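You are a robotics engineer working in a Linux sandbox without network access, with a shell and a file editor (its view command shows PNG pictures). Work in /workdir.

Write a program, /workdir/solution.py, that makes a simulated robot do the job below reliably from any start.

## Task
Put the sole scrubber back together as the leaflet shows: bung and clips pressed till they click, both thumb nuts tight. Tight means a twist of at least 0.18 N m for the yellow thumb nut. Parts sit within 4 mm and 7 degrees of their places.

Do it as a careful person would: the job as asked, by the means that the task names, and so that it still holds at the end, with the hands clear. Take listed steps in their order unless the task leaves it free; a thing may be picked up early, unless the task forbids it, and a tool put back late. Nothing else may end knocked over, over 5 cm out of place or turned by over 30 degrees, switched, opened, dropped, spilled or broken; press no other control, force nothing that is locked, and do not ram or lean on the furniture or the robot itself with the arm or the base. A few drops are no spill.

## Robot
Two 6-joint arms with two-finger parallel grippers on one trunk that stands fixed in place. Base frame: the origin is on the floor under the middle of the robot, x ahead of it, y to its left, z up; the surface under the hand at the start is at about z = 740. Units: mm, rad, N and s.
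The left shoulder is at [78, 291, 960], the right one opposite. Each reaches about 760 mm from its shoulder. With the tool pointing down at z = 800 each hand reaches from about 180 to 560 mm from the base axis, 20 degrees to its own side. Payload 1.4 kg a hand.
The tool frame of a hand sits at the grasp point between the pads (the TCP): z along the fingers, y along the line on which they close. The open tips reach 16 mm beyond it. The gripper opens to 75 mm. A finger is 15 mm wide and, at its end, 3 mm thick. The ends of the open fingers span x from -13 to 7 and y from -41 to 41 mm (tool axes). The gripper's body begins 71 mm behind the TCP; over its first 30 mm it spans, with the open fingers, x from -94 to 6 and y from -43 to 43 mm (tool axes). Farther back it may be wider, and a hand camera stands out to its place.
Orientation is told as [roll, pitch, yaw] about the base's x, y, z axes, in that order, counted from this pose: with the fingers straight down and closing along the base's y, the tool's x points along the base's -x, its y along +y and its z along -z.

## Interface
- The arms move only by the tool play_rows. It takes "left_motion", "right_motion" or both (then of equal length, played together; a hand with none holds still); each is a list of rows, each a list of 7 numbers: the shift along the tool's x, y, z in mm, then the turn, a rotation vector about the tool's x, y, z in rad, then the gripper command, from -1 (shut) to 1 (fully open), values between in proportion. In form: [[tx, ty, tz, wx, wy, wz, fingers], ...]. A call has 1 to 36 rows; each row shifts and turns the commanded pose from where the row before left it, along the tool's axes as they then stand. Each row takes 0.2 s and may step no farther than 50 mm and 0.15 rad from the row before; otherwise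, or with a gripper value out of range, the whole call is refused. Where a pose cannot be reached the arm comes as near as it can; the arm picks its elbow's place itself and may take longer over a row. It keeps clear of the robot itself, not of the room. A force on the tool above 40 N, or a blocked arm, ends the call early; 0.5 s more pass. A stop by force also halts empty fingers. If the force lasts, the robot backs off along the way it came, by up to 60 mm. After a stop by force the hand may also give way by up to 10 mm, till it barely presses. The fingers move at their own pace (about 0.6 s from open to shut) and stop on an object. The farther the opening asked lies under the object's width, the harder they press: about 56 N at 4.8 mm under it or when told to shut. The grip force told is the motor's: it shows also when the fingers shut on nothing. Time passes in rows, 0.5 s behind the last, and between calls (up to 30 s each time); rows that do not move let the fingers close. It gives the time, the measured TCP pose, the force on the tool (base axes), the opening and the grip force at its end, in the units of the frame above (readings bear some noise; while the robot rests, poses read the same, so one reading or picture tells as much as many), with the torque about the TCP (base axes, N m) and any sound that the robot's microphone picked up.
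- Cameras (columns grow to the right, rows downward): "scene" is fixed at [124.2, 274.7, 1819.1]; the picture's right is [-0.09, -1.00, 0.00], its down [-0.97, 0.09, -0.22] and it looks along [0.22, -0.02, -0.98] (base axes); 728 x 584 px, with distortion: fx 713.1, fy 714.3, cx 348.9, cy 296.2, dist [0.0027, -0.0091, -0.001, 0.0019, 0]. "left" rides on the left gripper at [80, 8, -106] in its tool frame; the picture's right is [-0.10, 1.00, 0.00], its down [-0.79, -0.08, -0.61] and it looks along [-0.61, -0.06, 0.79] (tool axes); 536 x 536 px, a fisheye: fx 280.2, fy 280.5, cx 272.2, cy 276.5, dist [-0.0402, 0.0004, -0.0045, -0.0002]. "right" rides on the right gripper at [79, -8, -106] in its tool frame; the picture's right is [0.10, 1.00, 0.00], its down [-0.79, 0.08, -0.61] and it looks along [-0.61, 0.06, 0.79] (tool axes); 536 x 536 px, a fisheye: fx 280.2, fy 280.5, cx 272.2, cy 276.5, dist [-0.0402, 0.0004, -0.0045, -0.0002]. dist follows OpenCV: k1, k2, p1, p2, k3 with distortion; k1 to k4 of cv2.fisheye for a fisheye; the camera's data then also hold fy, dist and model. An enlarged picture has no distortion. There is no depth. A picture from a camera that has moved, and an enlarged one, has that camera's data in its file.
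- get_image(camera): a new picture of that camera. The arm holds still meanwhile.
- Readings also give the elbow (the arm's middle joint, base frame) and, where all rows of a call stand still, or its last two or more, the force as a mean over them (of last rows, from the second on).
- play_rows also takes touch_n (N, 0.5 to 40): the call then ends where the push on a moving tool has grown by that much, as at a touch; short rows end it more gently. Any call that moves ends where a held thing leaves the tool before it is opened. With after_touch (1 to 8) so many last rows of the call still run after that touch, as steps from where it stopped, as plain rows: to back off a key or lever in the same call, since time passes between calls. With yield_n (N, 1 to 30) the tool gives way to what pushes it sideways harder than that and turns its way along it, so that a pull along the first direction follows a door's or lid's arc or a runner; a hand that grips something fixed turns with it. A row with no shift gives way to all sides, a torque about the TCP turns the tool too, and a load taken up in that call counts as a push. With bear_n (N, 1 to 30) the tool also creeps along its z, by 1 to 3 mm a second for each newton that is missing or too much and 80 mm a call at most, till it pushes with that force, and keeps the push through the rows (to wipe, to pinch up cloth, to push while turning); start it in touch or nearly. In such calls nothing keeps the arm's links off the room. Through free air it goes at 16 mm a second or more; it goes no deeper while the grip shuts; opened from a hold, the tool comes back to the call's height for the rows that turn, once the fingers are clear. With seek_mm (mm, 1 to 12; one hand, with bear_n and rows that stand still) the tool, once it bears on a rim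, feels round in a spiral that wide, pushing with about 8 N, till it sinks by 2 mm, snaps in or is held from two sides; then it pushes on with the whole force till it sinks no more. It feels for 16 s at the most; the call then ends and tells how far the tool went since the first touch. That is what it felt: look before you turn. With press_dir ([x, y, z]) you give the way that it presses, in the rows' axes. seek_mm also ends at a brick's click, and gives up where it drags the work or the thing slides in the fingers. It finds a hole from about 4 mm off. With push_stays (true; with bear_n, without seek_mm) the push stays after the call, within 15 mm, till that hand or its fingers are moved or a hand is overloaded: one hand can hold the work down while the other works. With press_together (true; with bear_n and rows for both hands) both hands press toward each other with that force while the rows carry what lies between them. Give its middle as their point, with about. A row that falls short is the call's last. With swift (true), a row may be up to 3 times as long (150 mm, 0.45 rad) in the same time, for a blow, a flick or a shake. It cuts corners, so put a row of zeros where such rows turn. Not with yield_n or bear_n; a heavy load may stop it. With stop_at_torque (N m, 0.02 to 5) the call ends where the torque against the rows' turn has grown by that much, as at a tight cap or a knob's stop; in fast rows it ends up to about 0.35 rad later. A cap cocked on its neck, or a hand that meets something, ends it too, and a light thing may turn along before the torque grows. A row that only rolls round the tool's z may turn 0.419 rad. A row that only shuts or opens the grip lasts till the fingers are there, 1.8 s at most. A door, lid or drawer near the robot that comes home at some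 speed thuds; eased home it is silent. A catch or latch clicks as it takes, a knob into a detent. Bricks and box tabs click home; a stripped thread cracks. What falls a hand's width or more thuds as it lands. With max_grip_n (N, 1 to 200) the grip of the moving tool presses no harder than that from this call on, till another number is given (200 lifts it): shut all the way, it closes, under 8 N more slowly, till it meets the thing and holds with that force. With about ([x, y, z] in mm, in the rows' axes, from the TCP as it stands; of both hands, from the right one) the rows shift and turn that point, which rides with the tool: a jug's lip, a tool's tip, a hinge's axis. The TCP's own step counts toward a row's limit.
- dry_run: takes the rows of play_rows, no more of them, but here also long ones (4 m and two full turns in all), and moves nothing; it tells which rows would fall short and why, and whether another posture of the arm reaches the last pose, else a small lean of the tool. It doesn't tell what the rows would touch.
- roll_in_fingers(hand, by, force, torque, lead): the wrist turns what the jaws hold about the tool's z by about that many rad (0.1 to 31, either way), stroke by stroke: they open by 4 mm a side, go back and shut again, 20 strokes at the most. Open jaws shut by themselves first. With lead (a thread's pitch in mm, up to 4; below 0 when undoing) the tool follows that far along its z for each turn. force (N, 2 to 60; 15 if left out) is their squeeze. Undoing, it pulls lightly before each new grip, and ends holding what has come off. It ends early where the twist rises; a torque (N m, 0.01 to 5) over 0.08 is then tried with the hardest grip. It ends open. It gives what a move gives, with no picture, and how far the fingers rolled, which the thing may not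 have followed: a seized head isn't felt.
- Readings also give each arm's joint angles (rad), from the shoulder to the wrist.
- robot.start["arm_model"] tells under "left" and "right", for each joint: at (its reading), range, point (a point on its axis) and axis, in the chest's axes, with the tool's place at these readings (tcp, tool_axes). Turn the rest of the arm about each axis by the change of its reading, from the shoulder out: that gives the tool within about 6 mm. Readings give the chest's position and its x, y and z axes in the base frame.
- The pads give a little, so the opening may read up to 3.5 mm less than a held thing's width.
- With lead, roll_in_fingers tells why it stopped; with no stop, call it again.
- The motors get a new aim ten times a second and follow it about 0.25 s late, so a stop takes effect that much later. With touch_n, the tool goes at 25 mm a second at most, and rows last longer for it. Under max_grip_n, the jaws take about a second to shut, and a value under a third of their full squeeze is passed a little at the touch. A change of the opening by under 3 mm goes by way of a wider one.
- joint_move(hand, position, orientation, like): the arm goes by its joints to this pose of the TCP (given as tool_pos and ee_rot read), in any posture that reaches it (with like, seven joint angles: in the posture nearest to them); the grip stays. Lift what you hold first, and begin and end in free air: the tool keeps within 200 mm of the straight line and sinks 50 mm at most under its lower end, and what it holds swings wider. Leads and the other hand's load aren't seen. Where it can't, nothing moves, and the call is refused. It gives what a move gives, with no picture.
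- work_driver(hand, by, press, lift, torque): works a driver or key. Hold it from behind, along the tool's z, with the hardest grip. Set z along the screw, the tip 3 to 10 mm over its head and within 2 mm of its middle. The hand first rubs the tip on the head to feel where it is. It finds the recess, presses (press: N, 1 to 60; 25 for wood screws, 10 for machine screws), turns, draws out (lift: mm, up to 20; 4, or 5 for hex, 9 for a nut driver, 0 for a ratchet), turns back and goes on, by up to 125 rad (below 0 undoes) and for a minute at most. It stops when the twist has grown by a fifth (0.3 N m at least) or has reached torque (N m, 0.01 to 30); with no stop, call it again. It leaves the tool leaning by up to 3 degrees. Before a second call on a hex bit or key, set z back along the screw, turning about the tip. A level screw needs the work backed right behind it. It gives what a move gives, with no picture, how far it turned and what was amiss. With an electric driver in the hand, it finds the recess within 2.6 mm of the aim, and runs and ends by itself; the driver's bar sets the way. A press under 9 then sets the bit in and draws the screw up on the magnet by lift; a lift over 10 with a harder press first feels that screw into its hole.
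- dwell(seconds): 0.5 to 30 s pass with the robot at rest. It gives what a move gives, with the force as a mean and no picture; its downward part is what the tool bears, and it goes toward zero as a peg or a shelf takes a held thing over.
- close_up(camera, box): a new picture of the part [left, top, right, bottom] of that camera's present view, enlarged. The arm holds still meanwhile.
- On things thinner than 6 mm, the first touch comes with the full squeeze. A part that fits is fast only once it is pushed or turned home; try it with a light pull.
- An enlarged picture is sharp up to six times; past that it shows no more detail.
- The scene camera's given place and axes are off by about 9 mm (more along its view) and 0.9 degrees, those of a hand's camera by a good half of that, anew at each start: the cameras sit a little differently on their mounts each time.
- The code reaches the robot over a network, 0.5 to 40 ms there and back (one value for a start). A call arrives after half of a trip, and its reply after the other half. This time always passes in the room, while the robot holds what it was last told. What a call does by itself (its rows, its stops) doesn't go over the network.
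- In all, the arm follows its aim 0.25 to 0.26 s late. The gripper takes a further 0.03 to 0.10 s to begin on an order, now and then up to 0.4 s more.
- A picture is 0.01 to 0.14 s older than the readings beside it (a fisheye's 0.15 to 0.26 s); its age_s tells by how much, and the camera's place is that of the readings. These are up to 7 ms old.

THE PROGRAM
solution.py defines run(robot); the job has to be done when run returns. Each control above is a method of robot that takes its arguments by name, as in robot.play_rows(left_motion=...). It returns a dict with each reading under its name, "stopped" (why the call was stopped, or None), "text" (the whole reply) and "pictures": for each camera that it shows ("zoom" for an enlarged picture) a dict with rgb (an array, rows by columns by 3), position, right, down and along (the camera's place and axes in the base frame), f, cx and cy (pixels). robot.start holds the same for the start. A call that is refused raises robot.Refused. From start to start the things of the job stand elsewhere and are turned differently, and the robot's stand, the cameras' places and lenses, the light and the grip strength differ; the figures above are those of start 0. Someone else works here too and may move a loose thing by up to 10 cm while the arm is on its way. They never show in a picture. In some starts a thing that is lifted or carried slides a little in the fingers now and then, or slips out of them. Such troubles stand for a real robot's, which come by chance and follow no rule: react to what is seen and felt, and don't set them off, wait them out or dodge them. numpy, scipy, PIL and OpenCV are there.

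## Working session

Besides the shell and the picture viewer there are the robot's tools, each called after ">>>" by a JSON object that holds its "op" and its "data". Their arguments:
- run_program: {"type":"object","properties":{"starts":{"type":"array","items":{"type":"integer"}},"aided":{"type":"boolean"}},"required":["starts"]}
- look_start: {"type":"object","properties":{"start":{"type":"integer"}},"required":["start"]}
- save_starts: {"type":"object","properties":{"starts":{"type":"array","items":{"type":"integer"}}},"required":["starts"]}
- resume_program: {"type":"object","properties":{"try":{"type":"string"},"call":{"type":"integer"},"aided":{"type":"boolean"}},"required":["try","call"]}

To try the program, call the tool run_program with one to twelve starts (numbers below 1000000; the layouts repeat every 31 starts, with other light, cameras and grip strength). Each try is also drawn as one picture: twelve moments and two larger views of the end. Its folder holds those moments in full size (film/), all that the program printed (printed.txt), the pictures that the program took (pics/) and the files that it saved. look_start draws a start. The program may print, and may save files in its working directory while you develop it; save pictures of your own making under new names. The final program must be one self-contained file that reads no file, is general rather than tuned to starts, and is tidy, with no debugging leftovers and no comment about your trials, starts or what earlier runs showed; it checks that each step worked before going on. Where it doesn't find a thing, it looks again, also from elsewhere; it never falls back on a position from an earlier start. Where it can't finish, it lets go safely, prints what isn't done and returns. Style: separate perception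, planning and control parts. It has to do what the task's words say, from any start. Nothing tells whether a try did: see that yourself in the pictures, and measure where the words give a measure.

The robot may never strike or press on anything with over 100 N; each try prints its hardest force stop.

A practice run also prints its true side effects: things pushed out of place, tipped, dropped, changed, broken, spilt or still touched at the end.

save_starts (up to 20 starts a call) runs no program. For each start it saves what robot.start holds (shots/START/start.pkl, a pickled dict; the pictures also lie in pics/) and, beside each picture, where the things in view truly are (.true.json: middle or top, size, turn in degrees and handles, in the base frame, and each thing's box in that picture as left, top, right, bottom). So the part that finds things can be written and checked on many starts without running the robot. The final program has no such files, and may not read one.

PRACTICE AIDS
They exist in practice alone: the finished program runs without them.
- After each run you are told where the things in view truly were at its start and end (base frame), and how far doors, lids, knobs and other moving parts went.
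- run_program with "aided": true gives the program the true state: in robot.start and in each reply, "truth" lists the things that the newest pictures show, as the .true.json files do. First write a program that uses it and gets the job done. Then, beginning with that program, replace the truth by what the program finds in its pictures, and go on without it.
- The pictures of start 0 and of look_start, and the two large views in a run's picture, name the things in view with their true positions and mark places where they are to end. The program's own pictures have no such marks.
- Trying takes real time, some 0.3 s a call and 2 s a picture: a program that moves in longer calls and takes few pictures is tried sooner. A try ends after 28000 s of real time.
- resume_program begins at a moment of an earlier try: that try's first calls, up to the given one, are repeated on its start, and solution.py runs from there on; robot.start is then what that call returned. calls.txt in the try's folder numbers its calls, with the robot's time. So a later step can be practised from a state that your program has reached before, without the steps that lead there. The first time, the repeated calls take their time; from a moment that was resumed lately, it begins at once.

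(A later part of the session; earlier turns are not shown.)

```bash
cd /workdir; cat src/h_find.py
```

```text
# =============================================================================
# Perception: finding things
# =============================================================================


@dataclass(eq=False)
class Thing:
    """Something that was seen, and how well it matched its kind."""
    kind: Kind
    pose: Pose
    score: float

    @property
    def middle(self):
        return self.pose(self.kind.middle)


class Plan:
    """A patch of a surface as a grid of points, onto which the images of several shots are laid."""

    def __init__(self, shots, x, y, step, lay):
        self.shots, self.step = shots, step
        columns, rows = np.arange(*x, step), np.arange(*y, step)
        self.points = lay(grid(columns, rows, [0]).reshape(len(columns), len(rows), 3))

    def blend(self, image_of):
        """The mean of the shots' images, the near and steep ones counting most, and where any shows the ground."""
        total, weight = np.zeros(self.points.shape[:2], np.float32), np.zeros(self.points.shape[:2], np.float32)
        for shot in self.shots:
            values, seen = shot.look_up(image_of(shot), self.points)
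            worth = seen * view_worth(shot, self.points)
            total, weight = total + worth * values, weight + worth
        return total / (weight + 1e-6), weight > 0.01

    def peaks(self, shape, size, count):
        """Places where a shape's stain stands out in a patch of about that size, the clearest first."""
        values, seen = self.blend(shape.stain)
        inner, outer, cover = (cv2.GaussianBlur(np.float32(image), (0, 0), share * size / self.step)
                               for image, share in ((values, 0.3), (values, 0.8), (seen, 0.8)))
        standout = (inner - outer / np.maximum(cover, 0.3)) * seen
        tops = np.nonzero((standout == ndimage.maximum_filter(standout, round(size / self.step))) & (standout > 0.06))
        return self.points[tops][np.argsort(-standout[tops])[:count]]


def view_worth(shot, points):
    """How well a shot would show things at some points: the nearer and the steeper, the better."""
    offset = shot.eye - points
    distance = np.linalg.norm(offset, axis=-1)
    return np.minimum(shot.view.focal[0] / distance, 1.5) ** 2 * (offset[..., 2] / distance) ** 2


def find_scrubber(shot):
    """A first guess of the scrubber's pose, with its studs away from the origin, and its likeness."""
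    best = Pose(), -1.0
    for x, y, _ in Plan([shot], (100, 1000), (-900, 900), 20, upright(0, 0, -15)).peaks(SCRUBBER, 220, 2):
        poses = [upright(x, y, 0, math.atan2(y, x) - math.pi / 2 + yaw) for yaw in both_ways(1.4, 0.14)]
        pose, _ = search([shot], SCRUBBER, poses, level_shifts(72, 12), 400)
        found = search([shot], SCRUBBER, [pose.turned(UP * yaw) for yaw in both_ways(0.1, 0.05)], level_shifts(12, 4), 900)
        best = max(best, found, key=score_of)
    return best


def fit_scrubber(shot, doubt, lean=0.06):
    """Fits the scrubber, which may lie `doubt` rad off its place as the camera sees it."""
    start, radii = Pose(), (10, 6, 4, 3)
    if doubt > 0.015:
        start, radii = search_round_eye(shot, SCRUBBER, start, min(2.5 * doubt, 0.16))[0], (16, 10, 6, 4, 3)
    return fit_shape(shot, SCRUBBER, start, spread_of((lean, lean, 0.06), 15.0), radii)


def find_leaflet(shots):
    """The leaflet's pose behind the scrubber, and its likeness."""
    step, half = 5, 600
    sheet = Plan([], (-210, 211), (0, 298), step, Pose()).points
    stamp = np.float32(sum(ink * np.all(np.abs(sheet[..., :2] - (x, y)) < (w, h), axis=-1) for x, y, w, h, ink in DRAWINGS))

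    def match(plane):
        dark, seen = Plan(shots, (-half, half), (0, 298), step, plane @ SHEET).blend(lambda shot: shot.image(DULL))
        ink = cv2.morphologyEx(np.float32(np.where(seen, dark, 1)), cv2.MORPH_TOPHAT, np.ones((15, 15), np.uint8)) * seen
        scores = cv2.matchTemplate(np.minimum(ink, 0.3), stamp, cv2.TM_CCOEFF_NORMED)[:, 0]
        return plane @ upright(scores.argmax() * step - half + 210, 0, 0), scores.max()

    pose, _ = max((match(upright(-150, y, TABLE)) for y in range(60, 220, 10)), key=score_of)
    planes = [pose @ upright(0, y, 0, yaw) for y, yaw in grid(both_ways(8, 4), both_ways(0.09, 0.03))]
    return max(map(match, planes), key=score_of)


def find_board(plan):
    """The draining board's solids: the wooden patch nearest to the scrubber, if there is one."""
    wooden = plan.blend(lambda shot: shot.image(WOOD, 1))[0] > 0.45
    labels, count = ndimage.label(ndimage.binary_opening(wooden, iterations=2))
    patches = [plan.points[labels == label] for label in range(1, count + 1)]
    patches = [patch for patch in patches if len(patch) * plan.step ** 2 > 5000]
    if not patches:
        return []
    patch = min(patches, key=lambda patch: np.linalg.norm(patch.mean(axis=0)))
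    middle, size, angle = cv2.minAreaRect(np.float32(patch[:, :2]))
    outline = cv2.boxPoints((middle, (size[0] + plan.step, size[1] + plan.step), angle))
    return [Solid([(x, y, z) for x, y in outline for z in (TABLE, BOARD_TOP - 2)])]


def match_rest(shot, kind, rest, place, level, reach):
    """The likeliest pose for a thing that rests one way within reach of a place, and its likeness."""
    if isinstance(kind.shape, Dots):
        plane = upright(*place[:2], level)
        pose, _ = kind.shape.search(shot, plane, 0.6 * kind.shape.size + reach, np.arange(0, math.pi, 0.07), 1.5)
        pose, score = kind.shape.search(shot, pose, 0.6 * kind.shape.size, both_ways(0.05, 0.02), 1.0)
        return pose, min(score / 0.8, 1)
    on_end = abs(rest[2, 2]) > 0.5
    yaws = ROUND if not on_end else ROUND[:1] if kind.alike is ROUND else ROUND[:12]
    step = max(kind.shape.size / 16, reach / 5)
    poses = [kind.resting(yaw @ rest, *place[:2], level) for yaw in yaws]
    pose, _ = search([shot], kind.shape, poses, level_shifts(reach, step), 200)
    poses = [pose.turned(UP * yaw, pose(kind.middle)) for yaw in (both_ways(0.17, 0.085) if len(yaws) > 1 else [0])]
    return search([shot], kind.shape, poses, level_shifts(step, step / 3), 600)


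def identify(shots, kind, place, level, reach):
    """The likeliest way for a thing of a kind to rest within reach of a place, going by the best two of some shots."""
    best = None
    for rest in kind.rests:
        found = sorted((match_rest(shot, kind, rest, place, level, reach) for shot in shots), key=score_of, reverse=True)
        score = np.mean([score for _, score in found[:2]]) - 0.05 * (rest is not kind.rests[0])
        if best is None or score > best.score:
            best = Thing(kind, found[0][0], score)
        if best.score > 0.84 or best.score < 0.3:
            break
    return best


def best_shots(shots, place, size, count):
    """The shots that show most of a thing of some size at a place, and show it best."""
    around = place + grid(*[(-size / 2, size / 2)] * 2, (0, size / 2))
    worth = [shot.look_up(shot.view.rgb, around)[1].mean() ** 3 * view_worth(shot, place) for shot in shots]
    return [shots[index] for index in np.argsort(worth)[::-1][:count] if worth[index] > 0.1 * max(worth)]


def fit_part(shot, kind, guess, tight, loose, reach=(5, 5, 3.5)):
    """Fits a part near a guess, with the looser of two spreads only where that plainly does better."""
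    start = kind.shape.nearby(shot, [guess], reach)
    near, far = (fit_shape(shot, kind.shape, guess, spread, (9, 6, 4.5, 3.5, 3), start) for spread in (tight, loose))
    return far if far.share > near.share + 0.05 else near


def fit_resting(shot, kind, guess):
    """Fits a part that rests on its level, or leans a little."""
    axes = guess.R.T
    return fit_part(shot, kind, guess, spread_of((0.004, 0.004, 0.15), (5, 5, 2.5), axes), spread_of(0.15, 6, axes))


def fit_any_rest(shot, kind, guesses, level):
    """Fits a part near some guesses; if none does well, also as it might rest there in other ways."""
    def merit(fit):
        return fit.share + 0.1 * (fit.pose.lean < 0.3)

    best = max((fit_resting(shot, kind, guess) for guess in guesses), key=merit)
    if merit(best) > 0.8 or len(kind.rests) == 1:
        return best
    others = [match_rest(shot, kind, rest, best.pose(kind.middle), level, 8)[0] for rest in kind.rests]
    return max([best] + [fit_resting(shot, kind, guess) for guess in others], key=merit)


def fit_held(shot, kind, tool, grip):
    """Fits a part between the fingers, where it may have slid; `grip` is its pose in the tool's frame."""
    guess, axes = tool @ grip, grip.R.T
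    tight, loose = spread_of(0.005, (2, 1, 2), axes), spread_of((0.04, 0.15, 0.04), (4, 1, 4), axes)
    fit = fit_part(shot, kind, guess, tight, loose)
    if fit.share < 0.9:
        swung = [guess.turned(tool.R[:, 1] * angle, tool(PAD)) for angle in both_ways(0.6, 0.1)]
        slid = kind.shape.nearby(shot, swung, (2, 16, 10.5))
        other = fit_part(shot, kind, slid, loose, loose)
        fit = other if other.share > fit.share + 0.04 else fit
    return fit


def fit_seated(shot, kind, seat):
    """Fits a part that should sit in its seat."""
    return fit_part(shot, kind, seat, spread_of(0.01, 0.8), spread_of(0.15, 6))


class World:
    """What is known of the table: the leaflet, the board, the loose things and the parts that sit in their seats.

    It also keeps the things that a close look didn't bear out, the places that the first looks didn't show, and the
    tool poses that were tried in vain.
    """

    def __init__(self):
        self.leaflet = [([LEAFLET_BODY], upright(x, 100, TABLE)) for x in (-150, -350)]
        self.board, self.loose, self.doubted, self.seated, self.in_vain = [], [], [], [], []
        self.unseen = True

    def take_stock(self, shots):
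        """Notes all that some shots show. Unless it is found, the leaflet is taken to be wherever it might stand."""
        leaflet, score = find_leaflet([shot.behind([(SCRUBBER_BODY, Pose())]) for shot in shots])
        note("leaflet", leaflet.p, round(math.degrees(leaflet.yaw)), round(score, 2))  #DEV
        if score > 0.45:
            self.leaflet = [([LEAFLET_BODY], leaflet)]
        shots = [shot.behind(self.screens()) for shot in shots]
        self.board = find_board(self.plan(shots, BOARD_TOP - TABLE))
        for kind in STEPS:
            self.take_in(shots, kind)
        self.unseen = ~np.any([shows_well(shot.behind(self.bodies()), self.places()) for shot in shots], axis=0)

    def places(self):
        """A coarse grid of points just over the table and what is fixed on it."""
        return self.plan([], 4, 20.0).points

    def free_seats(self, kind):
        return [seat for seat in kind.seats if not any(taken is seat for _, taken in self.seated)]

    def credit(self, thing):
        """A thing's score, less for each time that a close look didn't find it there."""
        misses = [old for old in self.doubted if old.kind is thing.kind and old.pose.gap(thing.pose)[0] < 15]
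        return thing.score - 0.15 * len(misses)

    def candidates(self, kind):
        """The loose things of a kind, the surest first."""
        return sorted((thing for thing in self.loose if thing.kind is kind), key=lambda thing: -self.credit(thing))

    def lacks(self, kind):
        """Whether fewer things of a kind are surely known than are still needed."""
        return sum(self.credit(thing) > 0.7 for thing in self.candidates(kind)) < len(self.free_seats(kind))

    def level_at(self, places):
        """The height of what a thing would rest on at some places."""
        x, y = np.abs(places[..., 0]), places[..., 1]
        level = np.full(x.shape, TABLE)
        for board in self.board:
            level[board.depth(places * (1, 1, 0) + UP * (TABLE + 3)) < 0] = BOARD_TOP
        level[(x < 138) & (np.abs(y) < 88)] = 0
        level[(x < 56) & (np.abs(y - WELL_Y) < 39)] = -52 if self.free_seats(SIEVE) else -33
        return level

    def assembled(self):
        return [(kind.body, seat) for kind, seat in self.seated]

    def screens(self):
        return [(SCRUBBER_BODY, Pose()), *self.leaflet, *self.assembled()]

    def bodies(self, without=None):
        things = [thing for kind in STEPS for thing in self.candidates(kind)[:len(self.free_seats(kind))]]
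        return [(thing.kind.body, thing.pose) for thing in things if thing is not without]

    def obstacles(self, without=None):
        return [(self.board + WALL, Pose()), *self.screens(), *self.bodies(without)]

    def plan(self, shots, height, step=4.0):
        return Plan(shots, *TABLE_TOP, step, lambda places: places + UP * (self.level_at(places)[..., None] + height))

    def take_in(self, shots, kind):
        """Notes the things of a kind that some shots show, in place of those that were known there."""
        size = np.median(kind.shape.high - kind.shape.low)
        heights = (60, 20) if kind is BOTTLE else (kind.resting(np.eye(3), 0, 0, 3)(kind.middle)[2],)
        seen = []
        for place in np.vstack([self.plan(shots, height).peaks(kind.shape, size, len(kind.seats) + 3) for height in heights]):
            clearest = best_shots(shots, place, size, 3)
            if clearest:
                seen.append(identify(clearest, kind, place, self.level_at(place), 0.3 * kind.shape.size + 5))
        self.loose = [thing for thing in self.loose
                      if thing.kind is not kind or not any(in_plain_sight(shot, thing) for shot in shots)]
        for thing in seen:
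            self.note(thing)

    def note(self, new):
        """Keeps a thing, unless something that matches better stands in its place, or a seated part."""
        def near(middle):
            return np.linalg.norm((middle - new.middle)[:2]) < 0.5 * new.kind.shape.size + 5

        twins = [old for old in self.candidates(new.kind) if near(old.middle)]
        in_seat = any(near(seat.p) for kind, seat in self.seated if kind is new.kind)
        if new.score > 0.62 and on_table(new.middle) and not in_seat and all(new.score > old.score - 0.03 for old in twins):
            self.loose = [thing for thing in self.loose if thing not in twins] + [new]


def on_table(places, margin=0.0):
    low, high = np.transpose(TABLE_TOP)
    return np.all((places[..., :2] > low + margin) & (places[..., :2] < high - margin), axis=-1)


def shows_well(shot, places):
    return shot.look_up(shot.view.rgb, places)[1] & ~shot.hides(places.reshape(-1, 3)).reshape(places.shape[:-1]) & (view_worth(shot, places) > 0.3)


def in_plain_sight(shot, thing):
    corners = thing.pose(thing.kind.corners[thing.kind.corners[:, 2] > thing.kind.middle[2]])
    seen = shot.view.inside(shot.view.project(corners), 25) & ~shot.hides(corners, 6.0)
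    return seen.all() and view_worth(shot, thing.middle) > 0.4
```

```bash
cd /workdir; cat src/f_models.py; cat src/b_arm.py
```

```text
# =============================================================================
# What the things look like
#
# The work frame lies in the middle of the scrubber's top face, with x toward the soap ring and y toward the studs.
# A part's frame lies in the middle of its underside, the roller's in the middle of its axle.
# =============================================================================


@dataclass(frozen=True)
class Colour:
    """A hue in degrees with its width and usual chroma.

    Without a hue it is darkness below the brightness `strength`, with chroma counting `width` times as brightness.
    """
    hue: float
    width: float
    strength: float


RED, ORANGE, YELLOW = Colour(3, 10, 0.75), Colour(21, 7, 0.85), Colour(45, 7, 0.85)
GREEN, TEAL, BLUE = Colour(155, 12, 0.3), Colour(186, 18, 0.38), Colour(223, 14, 0.25)
WOOD = Colour(33, 7, 0.5)
DARK, BLACK, DULL = Colour(None, 0, 0.75), Colour(None, 1.5, 0.75), Colour(None, 0, 1.6)
ANY = math.nan

TABLE = -72.0
TABLE_HEIGHT = 740.0
BOARD_TOP = TABLE + 9
WELL_Y = -39.0
STUDS = ((-85.0, 50.25), (85.0, 50.25))
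STUD_TOP = 72.0
THREAD_LENGTH = 7.0
RING = (113.05, -51.55)
BUTTON = (-113.05, -54.65)
WIDE_OPEN = 75.0

# A finger from tip to root: tool z, x of its back edge, and its inner and outer face's distance from the pad.
FINGER = ((16, -6, 0, 2.5), (0, -20, 0.6, 4.8), (-13, -32, 1, 7.7), (-32, -55, 4, 15), (-45, -80, 5.4, 20.7))
ROLL_AXIS = vec(-44, 0, 0)
PAD = vec(0, 0, 9)


@functools.lru_cache(maxsize=None)
def finger_solids(opening):
    return [Solid([(x, side * (opening / 2 + y), z) for z, back, *faces in pair for x in (7, back) for y in faces], 1, 1)
            for side in (-1, 1) for pair in zip(FINGER, FINGER[1:])]


@functools.lru_cache(maxsize=None)
def palm_solids(opening):
    carriers = [block((-98, 9), (side * (opening / 2 - 1), side * (opening / 2 + 29)), (-58, -45)) for side in (-1, 1)]
    return carriers + [block((-96, 8), (-45, 45), (-86, -57)), drum(29, (-200, -86), centre=ROLL_AXIS[:2])]


def gripper_solids(opening):
    return finger_solids(round(opening)) + palm_solids(round(opening))


LEFT_CAMERA = [block(*[(-12, 12)] * 3).placed(Pose(turn((0, -0.66, 0)), (88, 8, -118))), block((-15, 80), (-7, 13), (-128, -112))]
ROLL_MOTOR = block((-141, -70), (-30, 30), (-205, -135))
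TRUNK = [block((-75, 152), (-428, 428), (800, 852))] + [drum(48, (852, 1010), centre=(60, y)) for y in (-300, 300)]


def housing(*shades):
    return [block((-137.6, -56), (-87.8, 87.8), (-60, -0.55), *shades),
            block((56, 137.6), (-87.8, 87.8), (-60, -0.55), *shades),
            block((-56, 56), (-87.8, -77.75), (-60, -0.55), *shades),
            block((-56, 56), (0.4, 87.8), (-60, -0.55), *shades)]


SCRUBBER = Shape(TEAL, [
    *housing(1, 0.55),
    block((-138.6, 138.6), (-88.8, 88.8), (TABLE, -60), 0, 0),
    block((-56, 56), (-77.75, 0.4), (-60, -26)),
    *(block((-39.7, 39.7), (y - 2.05, y + 2.05), (0, 1.7), 0, 0) for y in 17.05 + 16 * np.arange(4)),
    drum(8.7, (0, 4.1), 0, 0, centre=BUTTON),
    drum(21.2, (0, 20.2), 0, 0, centre=RING),
    drum(17.2, (19.2, 20.5), centre=RING),
    *(drum(13.1, (0, 4), 0, ANY, centre=stud) for stud in STUDS),
    *(drum(6, (0, 76), centre=stud) for stud in STUDS),
    *(block((side * 58, side * 82), (-51, -25), (0, 22)) for side in (-1, 1))])

SCRUBBER_BODY = [
    *housing(),
    block((-139, 139), (-89, 89), (TABLE, -52)),
    block((-160, 160), (-13, 13), (TABLE, TABLE + 7)),
    block((-40, 40), (15, 67), (0, 2)),
    drum(12, (0, 7), centre=BUTTON),
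    drum(21.2, (0, 20.2), centre=RING),
    *(drum(13.1, (0, 4), centre=stud) for stud in STUDS),
    *(drum(4.75, (0, STUD_TOP), centre=stud) for stud in STUDS),
    *(block((side * x[0], side * x[1]), (WELL_Y - y, WELL_Y + y), z) for side in (-1, 1)
      for x, y, z in (((50, 56), 39, (-52, -35)), ((60, 72), 10, (0, 18)), ((76, 79), 11.5, (0, 15))))]

# The leaflet's frame lies under the middle of its lower edge. Each drawing: middle, half size and darkness.
SHEET = Pose(turn((math.radians(69), 0, 0)), (0, 3, 8))
DRAWINGS = ((-152, 221, 40, 26, 1), (-51, 216, 49, 27, 0.6), (50, 216, 46, 27, 0.6), (151, 214, 36, 24, 0.7),
            (-151, 127, 36, 24, 0.6), (-50, 124, 32, 21, 0.6), (50, 124, 32, 21, 0.6), (151, 126, 36, 23, 0.6),
            (-100, 47, 43, 28, 1), (102, 45, 53, 33, 1), (-80, 278, 118, 9, 0.6))
LEAFLET_BODY = Solid([(x, y, z) for x in (-214, 214) for y, z in ((-2, 0), (106, 290), (147, 290), (147, 0))])

# The scrubber is screwed to its table, which stands against a wall with a rail.
TABLE_TOP = (-520, 432), (-222, 280)
WALL = [block((-1500, 1500), (280, 500), (TABLE, 1200)), block((-1500, 1500), (195, 280), (260, 340))]

ON_SIDE = turn((0, math.pi / 2, 0))
ON_BACK = turn((math.pi / 2, 0, 0))
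ON_HEAD = turn((math.pi, 0, 0))
ROUND = [turn_z(angle) for angle in np.arange(24) * math.pi / 12]
TWO_WAYS = [np.eye(3), turn_z(math.pi)]


@dataclass(eq=False)
class Hold:
    """A way to grip a part: the tool's yaw on it, its width there, and the face that the pads can take.

    The face is a span across and a span of height. The fingertips go down to `tips`; without that, the hold is only
    good for fetching the part.
    """
    yaw: float
    width: float
    across: tuple
    height: tuple
    tips: float = None
    cost: float = 0.0


@dataclass(eq=False)
class Kind:
    """A sort of thing: its looks and body, the turns that leave it alike, the ways it can rest, and its seats.

    It first meets the scrubber at `entry` above a seat, finds its opening if it is off by less than `play` along x
    and y, and may be pressed on with growing `forces` once it is lower than `inside`.
    """
    name: str
    shape: Shape
    body: list
    alike: list
    rests: list
    holds: tuple = ()
    seats: tuple = ()
    entry: float = 0.0
    inside: float = 0.0
    play: tuple = (1.0, 1.0)
    forces: tuple = (10,)
    clicks: bool = False

    def __post_init__(self):
        self.corners = np.vstack([solid.corners for solid in self.body])
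        self.skin = np.vstack([solid.skin(6) for solid in self.body])
        self.middle = (self.corners.min(axis=0) + self.corners.max(axis=0)) / 2
        self.telling = vec(1, 1, 0) if self.alike is ROUND else vec(0, 1, 1) if len(self.alike) > 2 else np.ones(3)

    def resting(self, R, x, y, level):
        """Its pose when turned by R, with its middle over x, y and its lowest point on a level."""
        middle = R @ self.middle
        return Pose(R, (x - middle[0], y - middle[1], level - (self.corners @ R[2]).min()))

    def gap(self, pose, other):
        """Distance and angle between two near poses, leaving out any spin that doesn't show."""
        angles = rotvec_of(pose.R.T @ other.R) * self.telling
        return np.linalg.norm(pose(self.middle) - other(self.middle)), np.linalg.norm(angles)


def bung():
    solids = [drum(11, (6.8, 20.8), 1, 0.6), drum(11, (20.8, 22), 1, 0.7, top_radius=9.7), drum(6.5, (0, 6.8), 0.6, 0.6)]
    return Kind("drain bung", Shape(RED, solids, True), solids, ROUND, [np.eye(3), ON_SIDE, ON_HEAD],
                holds=(Hold(0, 22, (0, 0), (8, 21), 11),), seats=(upright(0, WELL_Y, -59),), entry=7, inside=12, play=(1, 1), forces=(26, 32), clicks=True)


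def sieve():
    solids = [block((-55, 55), (-38, 38), (0, 2)), block((-3, 3), (-15, 15), (2, 16))]
    dots = grid([-5, -4, -3, -2, -1, 1, 2, 3, 4, 5], range(-3, 4), [0]) * 9.17 + (0, 0, 2)
    return Kind("sieve", Dots(DULL, solids, dots, 2.3), solids, TWO_WAYS, [np.eye(3)],
                holds=(Hold(math.pi / 2, 6, (-11, 11), (3, 15), 5),), seats=(upright(0, WELL_Y, -35),), entry=35, inside=29, play=(2.5, 2.5))


def roller():
    bristles = Solid(np.vstack([shaft(23.6, (-46, 46)).corners, shaft(21, (-50, 50)).corners]), 1, 1, fuzz=1.0)
    solids = [bristles, shaft(14, (-51, 51), 1, 1), shaft(4, (-74, -51), 0, 0), shaft(4, (51, 74), 0, 0)]
    alike = [flip @ turn((angle, 0, 0)) for flip in TWO_WAYS for angle in np.arange(24) * math.pi / 12]
    return Kind("roller brush", Shape(BLUE, solids, True), [shaft(23, (-50.5, 50.5)), shaft(4, (-74.5, 74.5))], alike, [np.eye(3)],
                holds=(Hold(0, 47, (-40, 40), (0, 0), -8), Hold(0, 8, (54, 70), (0, 0), cost=0.5)), seats=(upright(0, WELL_Y, 8),), entry=14, inside=8, play=(1.5, 1.8))


def clip():
    bridge = (-8.6, 8.6), (-14, 14), (18.4, 27.1)
    legs = [block((-8.5, 8.5), (side * 10.15, side * 13.9), (0, 19.6), 0.8, 0.8) for side in (-1, 1)]
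    return Kind("axle clip", Shape(ORANGE, [rounded(*bridge, 1.25, 1, 0.8), *legs], True), [block(*bridge), *legs], TWO_WAYS,
                [np.eye(3), ON_SIDE, ON_BACK, ON_HEAD],
                holds=(Hold(0, 28, (-4, 4), (3, 25), 11), Hold(math.pi / 2, 17, (-7, 7), (19, 26), 17.5, 0.3)),
                seats=(upright(-66, WELL_Y, 0), upright(66, WELL_Y, 0)), entry=18, inside=11, play=(3, 0.9), forces=(12, 24, 32), clicks=True)


def brush():
    bristles = Solid(np.vstack([drum(27.8, (7, 48)).corners, drum(25, (3, 52)).corners]), 1, 1, fuzz=1.0)
    solids = [drum(16, (50, 55), 0, 0.5), drum(5.25, (54.5, 55.05), 0.6, 0.6), bristles]
    return Kind("side brush", Shape(BLACK, solids, edge_colour=DULL), [drum(28, (3, 52)), drum(16, (0, 55))], ROUND,
                [np.eye(3), ON_SIDE],
                holds=(Hold(0, 55, (0, 0), (12, 45), 28), Hold(0, 55, (0, 0), (12, 45), 14, 0.1)), seats=tuple(upright(*stud, 4) for stud in STUDS),
                entry=68, inside=61, play=(1.2, 1.2))


def nut():
    solids = [drum(15, (5, 16), 1, 0.6), drum(4.3, (15.5, 16.05), 0.25, 0.25), drum(9, (0, 5), 0.6, 0.6)]
    return Kind("thumb nut", Shape(YELLOW, solids, True), solids, ROUND, [np.eye(3), ON_SIDE, ON_HEAD],
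                holds=(Hold(0, 30, (0, 0), (6, 15), 4.5),), seats=tuple(upright(*stud, 66) for stud in STUDS), entry=6, inside=3.5, play=(0.8, 0.8))


def bottle():
    solids = [drum(17, (0, 3.6), 0.7, 0.7), drum(17.1, (3.6, 57.2), 0.3, 0.3), drum(17, (57.2, 59), 1, 1),
              drum(17, (59, 70.2), 1, 1, top_radius=11.3), drum(11.3, (70.2, 85), 0.3, 0.3)]
    return Kind("soap bottle", Shape(GREEN, solids, True), [drum(17, (0, 62)), drum(11.3, (62, 85))], ROUND,
                [np.eye(3), ON_SIDE], holds=(Hold(0, 34, (0, 0), (15, 56), 38), Hold(0, 22.5, (0, 0), (71, 84), 70, 0.3)), seats=(upright(*RING, 0),),
                entry=20, inside=14, play=(1, 1))


STEPS = BUNG, SIEVE, ROLLER, CLIP, BRUSH, NUT, BOTTLE = bung(), sieve(), roller(), clip(), brush(), nut(), bottle()


# The robot keeps some balls round its open hand (middle, radius) off its own body (boxes with a margin).
HAND_BALLS = np.array([(x, side * y, z, radius) for side in (-1, 1) for x, y, z, radius in (
    (-2, 34, 9, 21), (-6, 38, -14, 26), (-3, 50, -53, 25), (-44, 41, -45, 30), (-82, 47, -60, 29), (-8, 25, -75, 26),
    (89, 9, -121, 28), (55, 3, -120, 21), (-46, 0, -121, 43), (-43, 0, -190, 43), (-44, 0, -240, 40))], float)
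OWN_BODY = (((-75, -424, 798), (151, 424, 854), 0), ((-45, 0, 850), (-45, 0, 1400), 75),
            *(((60, y, 850), (60, y, 967), 46) for y in (-300, 300)))


def joint_gap(a, b):
    """About how many mm the gripper goes between two sets of joint angles."""
    return np.linalg.norm((b - a) * (450, 450, 400, 250, 200, 130), axis=-1)


class Kinematics:
    """Closed-form kinematics of one arm, built from the robot's own arm model."""

    JOINTS = [0, 1, 3, 4, 5, 6]

    def __init__(self, start, hand):
        model = start["arm_model"][hand]
        chest = Pose(np.array(start["chest axes"], float).T, start["chest position"])
        self.at = np.array(model["at"])[self.JOINTS]
        self.limits = np.array(model["range"])[self.JOINTS]
        self.points = chest(np.array(model["point"])[self.JOINTS])
        self.axes = unit(np.array(model["axis"])[self.JOINTS] @ chest.R.T)
        u, _, vt = np.linalg.svd(chest.R @ np.array(model["tool_axes"]).T)
        self.tool = Pose(u @ vt, chest(model["tcp"]))
        self.refusals = []
        self.foot = self.points[0]
        self.roll_sense = np.sign(self.axes[5] @ self.tool.R[:, 2])
        self.normal = self.axes[1]
        self.radial = np.cross(self.normal, UP)
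        self.cross = self.points[4] + self.axes[4] * ((self.points[5] - self.points[4]) @ self.axes[4])
        self.shoulder, elbow, wrist, cross = (self._flat(p - self.foot) for p in (*self.points[1:4], self.cross))
        self.upper, self.fore, self.palm = elbow - self.shoulder, wrist - elbow, cross - wrist

    def _flat(self, v):
        return v @ UP + 1j * (v @ self.radial)

    def tool_at(self, q):
        R, p = np.eye(3), np.zeros(3)
        for point, axis, angle in zip(self.points, self.axes, q - self.at):
            step = turn(axis * angle)
            R, p = R @ step, p + R @ (point - step @ point)
        return Pose(R, p) @ self.tool

    def solve(self, R, p):
        """Joint angles for stacks of tool poses, and how many mm of reach are left at each."""
        change = R @ self.tool.R.T
        cross = p + change @ (self.cross - self.tool.p) - self.foot
        swing = wrap(np.arctan2(cross[:, 1], cross[:, 0]) - math.atan2(self.radial[1], self.radial[0]))
        change = Rotation.from_rotvec(-swing[:, None] * UP).as_matrix() @ change
        yaw_axis, roll_axis = self.axes[4], self.axes[5]
        roll_now = change @ roll_axis
        side = np.cross(yaw_axis, roll_axis) @ self.normal
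        lean = math.atan2(roll_axis @ self.normal, abs(side))
        yaw = (np.arcsin(np.clip(roll_now @ self.normal, -1, 1)) - lean) * np.sign(side)
        yawed = Rotation.from_rotvec(yaw[:, None] * yaw_axis).as_matrix()
        pitch = np.angle(self._flat(roll_now) / self._flat(yawed @ roll_axis))
        pitched = Rotation.from_rotvec(pitch[:, None] * self.normal).as_matrix()
        roll = Rotation.from_matrix(np.swapaxes(pitched @ yawed, 1, 2) @ change).as_rotvec() @ roll_axis
        wrist = cross[:, 2] + 1j * np.hypot(cross[:, 0], cross[:, 1]) - self.palm * np.exp(1j * pitch) - self.shoulder
        a, b, span = abs(self.upper), abs(self.fore), np.abs(wrist)
        bend = np.arccos(np.clip((span ** 2 - a * a - b * b) / (2 * a * b), -1, 1))
        lift = wrap(np.angle(wrist) - np.angle(a + b * np.exp(1j * bend)) - np.angle(self.upper))
        elbow = bend - np.angle(self.fore / self.upper)
        q = self.at + np.stack([swing * self.axes[0, 2], lift, elbow, pitch - lift - elbow, yaw, roll], -1)
        return wrap(q), a + b - span

    def room(self, q):
        """For a stack of joint angles, how far the hand is from the body and the joints from their stops (3 mm a degree)."""
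        balls = self.tool(HAND_BALLS[:, :3])
        for point, axis, angles in list(zip(self.points, self.axes, (q - self.at).T))[::-1]:
            balls = (balls - point) @ Rotation.from_rotvec(-angles[:, None] * axis).as_matrix() + point
        gaps = [np.linalg.norm(balls - np.clip(balls, low, high), axis=-1) - margin for low, high, margin in OWN_BODY]
        stops = np.degrees(np.minimum(q - self.limits[:, 0], self.limits[:, 1] - q)) * 3
        room = np.minimum((np.min(gaps, axis=0) - HAND_BALLS[:, 3]).min(axis=1) - 3, stops.min(axis=1))
        return room - sum(excess * np.exp(-(joint_gap(q, joints) / 150) ** 2) for joints, excess in self.refusals)

    def note_refusal(self, pose):
        """Allows less room round a pose that the robot wouldn't take."""
        joints = self.joints_of(pose)
        self.refusals.append((joints, np.clip(self.room(joints[None])[0] + 5, 0, 20)))

    def joints_of(self, pose):
        return self.solve(pose.R[None], pose.p[None])[0][0]
```

```bash
cd /workdir; cat src/e_track.py
```

```text
# =============================================================================
# Perception: fitting shapes to pictures
# =============================================================================


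def white_of(rgb):
    """The colour that plain light grey has in a picture."""
    pixels = rgb[::4, ::4].reshape(-1, 3).astype(np.float32)
    high = pixels.max(axis=1)
    grey = (high - pixels.min(axis=1) < 0.22 * high) & (high > np.percentile(high, 55)) & (high < 250)
    return np.median(pixels[grey], axis=0) if grey.sum() > 50 else np.full(3, 150, np.float32)


def sample(image, pixels):
    flat = np.asarray(pixels, np.float32).reshape(-1, 2)
    values = ndimage.map_coordinates(image, flat[:, ::-1].T, order=1, mode="nearest")
    return values.reshape(np.shape(pixels)[:-1])


class Shot:
    """A placed view with the screens, as (solids, pose) pairs, that may hide things in it."""

    CELL = 4

    def __init__(self, view, white, screens=()):
        self.view, self.white, self.screens = view, white, list(screens)
        self.images, self.depth = {}, None

    @property
    def eye(self):
        return self.view.pose.p

    def behind(self, screens):
        """The same picture with further screens."""
        other = Shot(self.view, self.white, self.screens + list(screens))
        other.images = self.images
        return other

    def image(self, colour, blur=0.0, evened=False):
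        """How strongly each pixel shows a colour, 1 being its usual strength; `evened` makes shadows count less."""
        if "tones" not in self.images:
            hue, saturation, value = cv2.split(cv2.cvtColor(self.view.rgb / self.white, cv2.COLOR_RGB2HSV))
            self.images["tones"] = hue, saturation * value, (self.view.rgb / self.white).mean(axis=2)
        if (colour, blur, evened) not in self.images:
            hue, chroma, brightness = self.images["tones"]
            if blur:
                image = cv2.GaussianBlur(np.clip(self.image(colour), 0, 1), (0, 0), blur)
            elif evened:
                image = 1.7 * self.image(colour) / (self.image(colour) + 0.7)
            elif colour.hue is None:
                image = np.clip(1 - (brightness + colour.width * chroma) / colour.strength, 0, 1)
            else:
                apart = np.abs(hue - colour.hue)
                image = np.clip(3 - 2 * np.minimum(apart, 360 - apart) / colour.width, 0, 1) * chroma / colour.strength
            self.images[colour, blur, evened] = image.astype(np.float32)
        return self.images[colour, blur, evened]

    def channels(self):
        """Red, green and blue, evened so that steps in the shadow count as well."""
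        if "channels" not in self.images:
            self.images["channels"] = cv2.split(np.log(self.view.rgb / self.white + np.float32(0.35)))
        return self.images["channels"]

    def headings(self, colour):
        """At each pixel, the squared normal of the edge there as a complex number; small away from a colour's edges."""
        if ("headings", colour) not in self.images:
            slopes = np.array([[ndimage.gaussian_filter(channel, 1.2, order) for order in ((0, 1), (1, 0))]
                               for channel in self.channels()])
            slopes = slopes[:, 0] + 1j * slopes[:, 1]
            heading, energy = (ndimage.gaussian_filter(image.sum(axis=0), 1.2) for image in (slopes ** 2, np.abs(slopes) ** 2))
            beside = np.clip(ndimage.maximum_filter(self.image(colour, 1), 9) / 0.25, 0.2, 1)
            self.images["headings", colour] = beside * heading / (energy + 0.015 ** 2)
        return self.images["headings", colour]

    def scale(self, point):
        """Pixels per millimetre at a point."""
        pixels = self.view.project(point + np.vstack([np.zeros(3), self.view.pose.R.T[:2]]))
        return np.linalg.norm(pixels[1:] - pixels[0], axis=1).mean()

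    def reach(self, rays, swell):
        reach = np.full(len(rays), np.inf)
        for solids, pose in self.screens:
            reach = np.minimum(reach, cast(solids, pose.inv()(self.eye), rays @ pose.R, swell)[0])
        return reach

    def hides(self, points, swell=1.5):
        return self.reach(unit(points - self.eye), swell) < np.linalg.norm(points - self.eye, axis=1) - swell

    def look_up(self, image, points):
        """An image's values at many points, and which of them are in sight."""
        if self.depth is None:
            columns, rows = (np.arange(0, size, self.CELL) + self.CELL / 2 for size in self.view.size)
            rays = self.view.rays_of(grid(columns, rows)) @ self.view.pose.R.T
            self.depth = self.reach(rays, 1.0).reshape(len(columns), len(rows))
        local = self.view.pose.inv()(points)
        pixels = self.view.pixels_of(local)
        seen = self.view.inside(pixels) & (local[..., 2] > 0)
        column, row = np.moveaxis(np.round(pixels * seen[..., None]).astype(int), -1, 0)
        seen &= np.linalg.norm(local, axis=-1) < self.depth[column // self.CELL, row // self.CELL] + 8
        return image[row, column], seen

    def flattened(self, image, plane, half, step):
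        """An image laid onto the x-y plane of a pose, with where it is in sight and the points that it stands for."""
        ticks = both_ways(half, step)
        points = plane(grid(ticks, ticks, [0])).reshape(len(ticks), len(ticks), 3)
        values, seen = self.look_up(image, points)
        return values * seen, seen, points


class Matches:
    """Points of a shape, each tied along a direction in the picture to the pixel where it was found."""

    def __init__(self, view, points, found, normals, weights, expected, ragged=False):
        self.view, self.points, self.found, self.normals = view, points, found, normals
        self.weights, self.expected, self.ragged = weights, expected, ragged

    def misfit(self, pose, swell=0.0):
        """How far each point is off, if ragged outlines seem wider than the shape's by `swell`."""
        return np.sum((self.view.project(pose(self.points)) - self.found) * self.normals, axis=1) - swell * self.ragged


class Shape:
    """Solids that show one colour, whose edges may be clearer in another.

    If they are `glossy`, either of two faces can be the brighter one, and a face may mirror another colour.
    """

    def __init__(self, colour, solids, glossy=False, edge_colour=None):
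        self.colour, self.solids, self.glossy, self.edge_colour = colour, solids, glossy, edge_colour or colour
        corners = np.vstack([solid.corners for solid in solids])
        self.low, self.high = corners.min(axis=0), corners.max(axis=0)
        self.middle, self.size = (self.low + self.high) / 2, (self.high - self.low).max()
        self.ragged = any(solid.fuzz for solid in solids)

    def stain(self, shot):
        """An image in which the shape makes a bright patch."""
        return shot.image(self.colour, 1)

    def probes(self, eye, count):
        """Points on and round the shape, as seen from an eye, with the shade expected at each."""
        rim = 0.2 * np.median(self.high - self.low)
        aims = np.random.default_rng(0).uniform(self.low - rim, self.high + rim, (count, 3))
        rays = unit(aims - eye)
        reach, shade = cast(self.solids, eye, rays)
        nearest = min(np.linalg.norm(self.middle - eye) - 0.3 * self.size, reach.min())
        points = eye + rays * np.where(np.isfinite(reach), reach, nearest)[:, None]
        return points[np.isfinite(shade)], shade[np.isfinite(shade)]

    def nearby(self, shot, poses, reach):
        """The likeliest of some poses, when each may shift by up to `reach` mm along the camera's three axes."""
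        pace = self.size / 40 if self.ragged else 2.5 / shot.scale(poses[0].p)
        axes = np.vstack([shot.view.pose.R.T[:2], unit(poses[0](self.middle) - shot.eye)])
        shifts = grid(*map(both_ways, reach, (pace, pace, 3.5))) @ axes
        if self.ragged:
            return search([shot], self, poses, shifts, 800)[0]
        best = poses[0], -1.0
        for pose in poses:
            points, _, _, normals, _, length, *_ = (values[::2] for values in self.edges(shot, pose))
            pixels = shot.view.project(pose(points) + shifts[:, None]).round().astype(int)
            column, row = np.moveaxis(np.clip(pixels, 0, np.subtract(shot.view.size, 1)), -1, 0)
            scores = (shot.headings(self.colour)[row, column] @ (length * (normals @ (1, -1j)) ** 2)).real / (length.sum() + 20)
            if scores.max() > best[1]:
                best = pose.shifted(shifts[scores.argmax()]), scores.max()
        return best[0]

    def edges(self, shot, pose):
        """The pieces of edge in sight.

        Gives their points, pixels, tangents, normals toward the stronger shade, steps in shade, lengths and
        raggedness in pixels, and whether the step may also go the other way.
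        """
        view = shot.view
        eye, scale = pose.inv()(shot.eye), shot.scale(pose(self.middle))
        outlines = [solid.outline(eye, np.clip(5 / scale, 0.8, 5)) for solid in self.solids]
        points, along, length = (np.concatenate(column) for column in zip(*outlines))
        grain = np.repeat([max(solid.fuzz * scale, 1) for solid in self.solids], [len(piece[0]) for piece in outlines])
        across = unit(np.cross(unit(points - eye), along) + 1e-9)
        reach, shade = cast(self.solids, eye, unit(np.vstack([points + 0.25 * across, points - 0.25 * across]) - eye))
        step = np.nan_to_num(np.subtract(*shade.reshape(2, -1)))
        either_way = self.glossy & (shade.reshape(2, -1).min(axis=0) > 0.5)
        pixels = view.project(pose(points))
        keep = reach.reshape(2, -1).max(axis=0) > np.linalg.norm(points - eye, axis=1) - 1.5
        keep &= (np.abs(step) > 0.25) & view.inside(pixels, 3)
        keep[keep] = ~shot.hides(pose(points[keep]))
        tangents = view.project(pose(points + along)) - pixels
        stretch = np.linalg.norm(tangents, axis=1) + 1e-9
        tangents /= stretch[:, None]
        normals = tangents[:, ::-1] * (1, -1)
        normals *= np.sign(np.sum((view.project(pose(points + across)) - pixels) * normals, axis=1) * step)[:, None]
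        return [values[keep] for values in (points, pixels, tangents, normals, np.abs(step), length * stretch, grain, either_way)]

    def match(self, shot, pose, radius):
        """Ties each piece of visible edge to the nearest fitting step in the picture."""
        points, pixels, tangents, normals, step, length, grain, either_way = self.edges(shot, pose)
        by_any_colour = self.glossy and radius < 5 and not self.ragged
        images = shot.channels() if by_any_colour else [shot.image(self.edge_colour, evened=self.glossy)]
        along, across = tangents * grain[:, None], normals * grain[:, None]
        offsets, slopes = nearest_steps(images, pixels, along, across, radius, either_way | by_any_colour)
        expected = step * np.minimum(length / 4, 1.0) / np.sqrt(grain)
        weights = expected * np.clip(slopes / (0.12 * step) - 0.25, 0, 1)
        found = pixels + offsets[:, None] * across
        return Matches(shot.view, points, found, normals / grain[:, None], weights, expected, grain > 1)


class Dots(Shape):
    """A plate with dark dots on its top face."""

    def __init__(self, colour, solids, dots, radius):
        super().__init__(colour, solids)
        self.dots, self.radius = dots, radius
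        self.window = grid(both_ways(2 * radius, 0.5), both_ways(2 * radius, 0.5), [0])
        self.window = self.window[np.linalg.norm(self.window, axis=1) < 1.8 * radius]

    def stain(self, shot):
        specks = cv2.morphologyEx(shot.image(self.colour), cv2.MORPH_TOPHAT, np.ones((6, 6), np.uint8))
        return np.clip(specks / 0.04 - 1, 0, 2) * (shot.image(self.colour, 3) < 0.6)

    def nearby(self, shot, poses, reach):
        found = [self.search(shot, pose, 0.6 * self.size + max(reach), both_ways(0.04, 0.04), 1.0) for pose in poses]
        return max(found, key=score_of)[0]

    def match(self, shot, pose, radius):
        """Ties each visible dot to the middle of the dark spot beside it."""
        view, image = shot.view, shot.image(self.colour)
        dots = self.dots[view.inside(view.project(pose(self.dots)), 8)]
        dots = dots[~shot.hides(pose(dots), self.radius + 1)]
        spots, off_middle = dots.copy(), np.linalg.norm(self.window, axis=1) / self.radius
        for _ in range(3):
            dark = sample(image, view.project(pose(spots[:, None] + self.window)))
            plate = np.median(dark[:, off_middle > 1.3], axis=1)
            contrast = np.percentile(dark, 88, axis=1) - plate
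            mass = np.clip((dark - plate[:, None]) / (contrast[:, None] + 1e-3) - 0.3, 0, 0.4) + 1e-6
            spots += mass @ self.window / mass.sum(axis=1, keepdims=True)
        roundness = mass[:, off_middle < 0.8].mean(axis=1) - mass[:, off_middle > 1.3].mean(axis=1)
        weights = np.clip(contrast / 0.06 - 0.5, 0, 1) * np.clip(roundness / 0.1 - 2, 0, 1)
        return Matches(view, np.repeat(dots, 2, axis=0), np.repeat(view.project(pose(spots)), 2, axis=0),
                       np.tile(np.eye(2), (len(dots), 1)), np.repeat(2 * weights, 2), np.full(2 * len(dots), 2.0))

    def search(self, shot, plane, half, yaws, step):
        """The best match of the dots on the plane of a pose, among turns about its z, and its likeness."""
        level = self.dots[0, 2]
        dark, seen, points = shot.flattened(shot.image(self.colour), plane @ upright(0, 0, level), half, step)
        dark = cv2.GaussianBlur(dark.astype(np.float32), (0, 0), 1.0 / step)
        disc = cv2.getStructuringElement(cv2.MORPH_ELLIPSE, (2 * round(1.7 * self.radius / step) + 1,) * 2)
        spots = np.minimum(cv2.morphologyEx(dark, cv2.MORPH_TOPHAT, disc), 0.2) * cv2.erode(seen.astype(np.uint8), disc)
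        reach = round(0.55 * self.size / step)
        rough = np.random.default_rng(0).normal(0, 0.02, spots.shape).astype(np.float32)
        best = plane, -1.0
        for yaw in yaws:
            stamp = np.zeros((2 * reach + 1,) * 2, np.float32)
            for x, y, _ in self.dots @ turn_z(yaw).T / step + reach:
                cv2.circle(stamp, (round(16 * y), round(16 * x)), round(16 * self.radius / step), 1.0, -1, shift=4)
            _, score, _, (column, row) = cv2.minMaxLoc(cv2.matchTemplate(spots + rough, stamp, cv2.TM_CCOEFF_NORMED))
            if score > best[1]:
                best = Pose(plane.R @ turn_z(yaw), points[row + reach, column + reach]) @ upright(0, 0, -level), score
        return best


def nearest_steps(images, pixels, tangents, normals, radius, either_way):
    """How far along each normal some images rise (or, `either_way`, change) most steeply nearby, and how steeply."""
    offsets = both_ways(radius + 2, 0.5)
    lines = pixels[:, None] + offsets[:, None] * normals[:, None]
    profiles = [sum(sample(image, lines + k * tangents[:, None]) for k in both_ways(1.4, 0.7)) / 5 for image in images]
    slopes = ndimage.gaussian_filter1d(profiles, 1.6, axis=2, order=1, mode="nearest") * 2
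    slope = np.where(either_way[:, None], np.linalg.norm(slopes, axis=0), slopes[0])
    peaks = np.zeros_like(slope)
    peaks[:, 1:-1] = slope[:, 1:-1] * ((slope[:, 1:-1] >= slope[:, :-2]) & (slope[:, 1:-1] > slope[:, 2:]))
    best = np.clip(np.argmax(peaks * np.exp(-0.5 * (offsets / (0.8 * radius)) ** 2), axis=1), 1, len(offsets) - 2)
    rows = np.arange(len(best))
    before, peak, after = (slope[rows, best + k] for k in (-1, 0, 1))
    shift = np.clip(0.5 * (before - after) / np.minimum(before - 2 * peak + after, -1e-9), -1, 1)
    return offsets[best] + 0.5 * shift, peaks[rows, best]


@dataclass
class Fit:
    """A pose, the share of the shape's edges that were found there, their amount, and the pose's covariance."""
    pose: Pose
    share: float
    amount: float
    covariance: np.ndarray


def spread_of(angles, lengths, axes=np.eye(3)):
    """The covariance of a pose that may be off by so much about and along some axes."""
    both = np.kron(np.eye(2), axes)
    return both @ np.diag(np.square([*np.broadcast_to(angles, 3), *np.broadcast_to(lengths, 3)])) @ both.T


def fit_shape(shot, shape, guess, spread, radii, start=None):
    """Refines a shape's pose; `spread` is the guess's covariance in the shape's axes, `radii` are in pixels."""
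    trust = block_diag(np.linalg.inv(spread), 2.0)
    change = np.append((guess.inv() @ (start or guess)).twist, 0.0)
    steps = np.diag([1e-4] * 3 + [1e-2] * 4)

    def misfit(change):
        return matches.misfit(guess.nudged(change[:6]), change[6])

    for radius in radii:
        matches = shape.match(shot, guess.nudged(change[:6]), radius)
        if matches.weights.sum() < 3:
            return Fit(guess.nudged(change[:6]), 0.0, 0.0, spread)
        error = misfit(change)
        slopes = np.stack([(misfit(change + step) - error) / step.max() for step in steps], 1)
        move = np.zeros(7)
        for scale in np.geomspace(radius / 2, max(radius / 8, 0.45), 5):
            firm = matches.weights / (1 + ((error + slopes @ move) / scale) ** 2) ** 2 / (3 * scale) ** 2
            sure = (slopes.T * firm) @ slopes + trust
            move = -np.linalg.solve(sure, (slopes.T * firm) @ error + trust @ change)
        change = change + move
    amount = matches.weights[np.abs(misfit(change)) < max(1.2, radii[-1] / 2.5)].sum()
    DEV["swell"] = change[6]  #DEV
    return Fit(guess.nudged(change[:6]), amount / matches.expected.sum(), amount, np.linalg.inv(sure)[:6, :6])


def likeness(shot, shape, points, shade):
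    """Correlation of the picture with the expected shades for stacks of probes, less where they are hidden."""
    blur = np.clip(round(0.02 * shape.size * shot.scale(points.reshape(-1, 3).mean(axis=0))), 1, 3)
    values, seen = shot.look_up(shot.image(shape.colour, blur), points)
    share = seen / (seen.sum(axis=-1, keepdims=True) + 1e-6)
    values = values - np.sum(share * values, axis=-1, keepdims=True)
    shade = shade - np.sum(share * shade, axis=-1, keepdims=True)
    scatter = (np.sum(share * values ** 2, axis=-1) + 0.006) * (np.sum(share * shade ** 2, axis=-1) + 0.003)
    return np.sum(share * values * shade, axis=-1) / np.sqrt(scatter) * np.minimum(seen.mean(axis=-1) / 0.6, 1) ** 0.5


def score_of(found):
    return found[1]


def search(shots, shape, poses, shifts, count=300):
    """The most likely among some poses, each moved by some shifts, and its likeness."""
    best = poses[0], -1.0
    for pose in poses:
        scores = np.zeros(len(shifts))
        for shot in shots:
            points, shade = shape.probes(pose.inv()(shot.eye), count)
            scores += likeness(shot, shape, pose(points) + shifts[:, None], shade) / len(shots)
        if scores.max() > best[1]:
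            best = pose.shifted(shifts[scores.argmax()]), scores.max()
    return best


def level_shifts(reach, step):
    return grid(both_ways(reach, step), both_ways(reach, step), [0])


def search_round_eye(shot, shape, guess, reach):
    """The most likely among turns of a guess round the camera, by up to `reach` rad, and its likeness."""
    points, shade = shape.probes(guess.inv()(shot.eye), 900)
    spokes, best = guess(points) - shot.eye, np.zeros(3)
    for ticks in (both_ways(reach, reach / 4), both_ways(reach / 6, reach / 12)):
        turns = best + grid(ticks, ticks, ticks)
        turned = spokes @ np.swapaxes(Rotation.from_rotvec(turns).as_matrix(), 1, 2)
        scores = likeness(shot, shape, shot.eye + turned, shade)
        best = turns[scores.argmax()]
    return guess.turned(best, shot.eye), scores.max()
```

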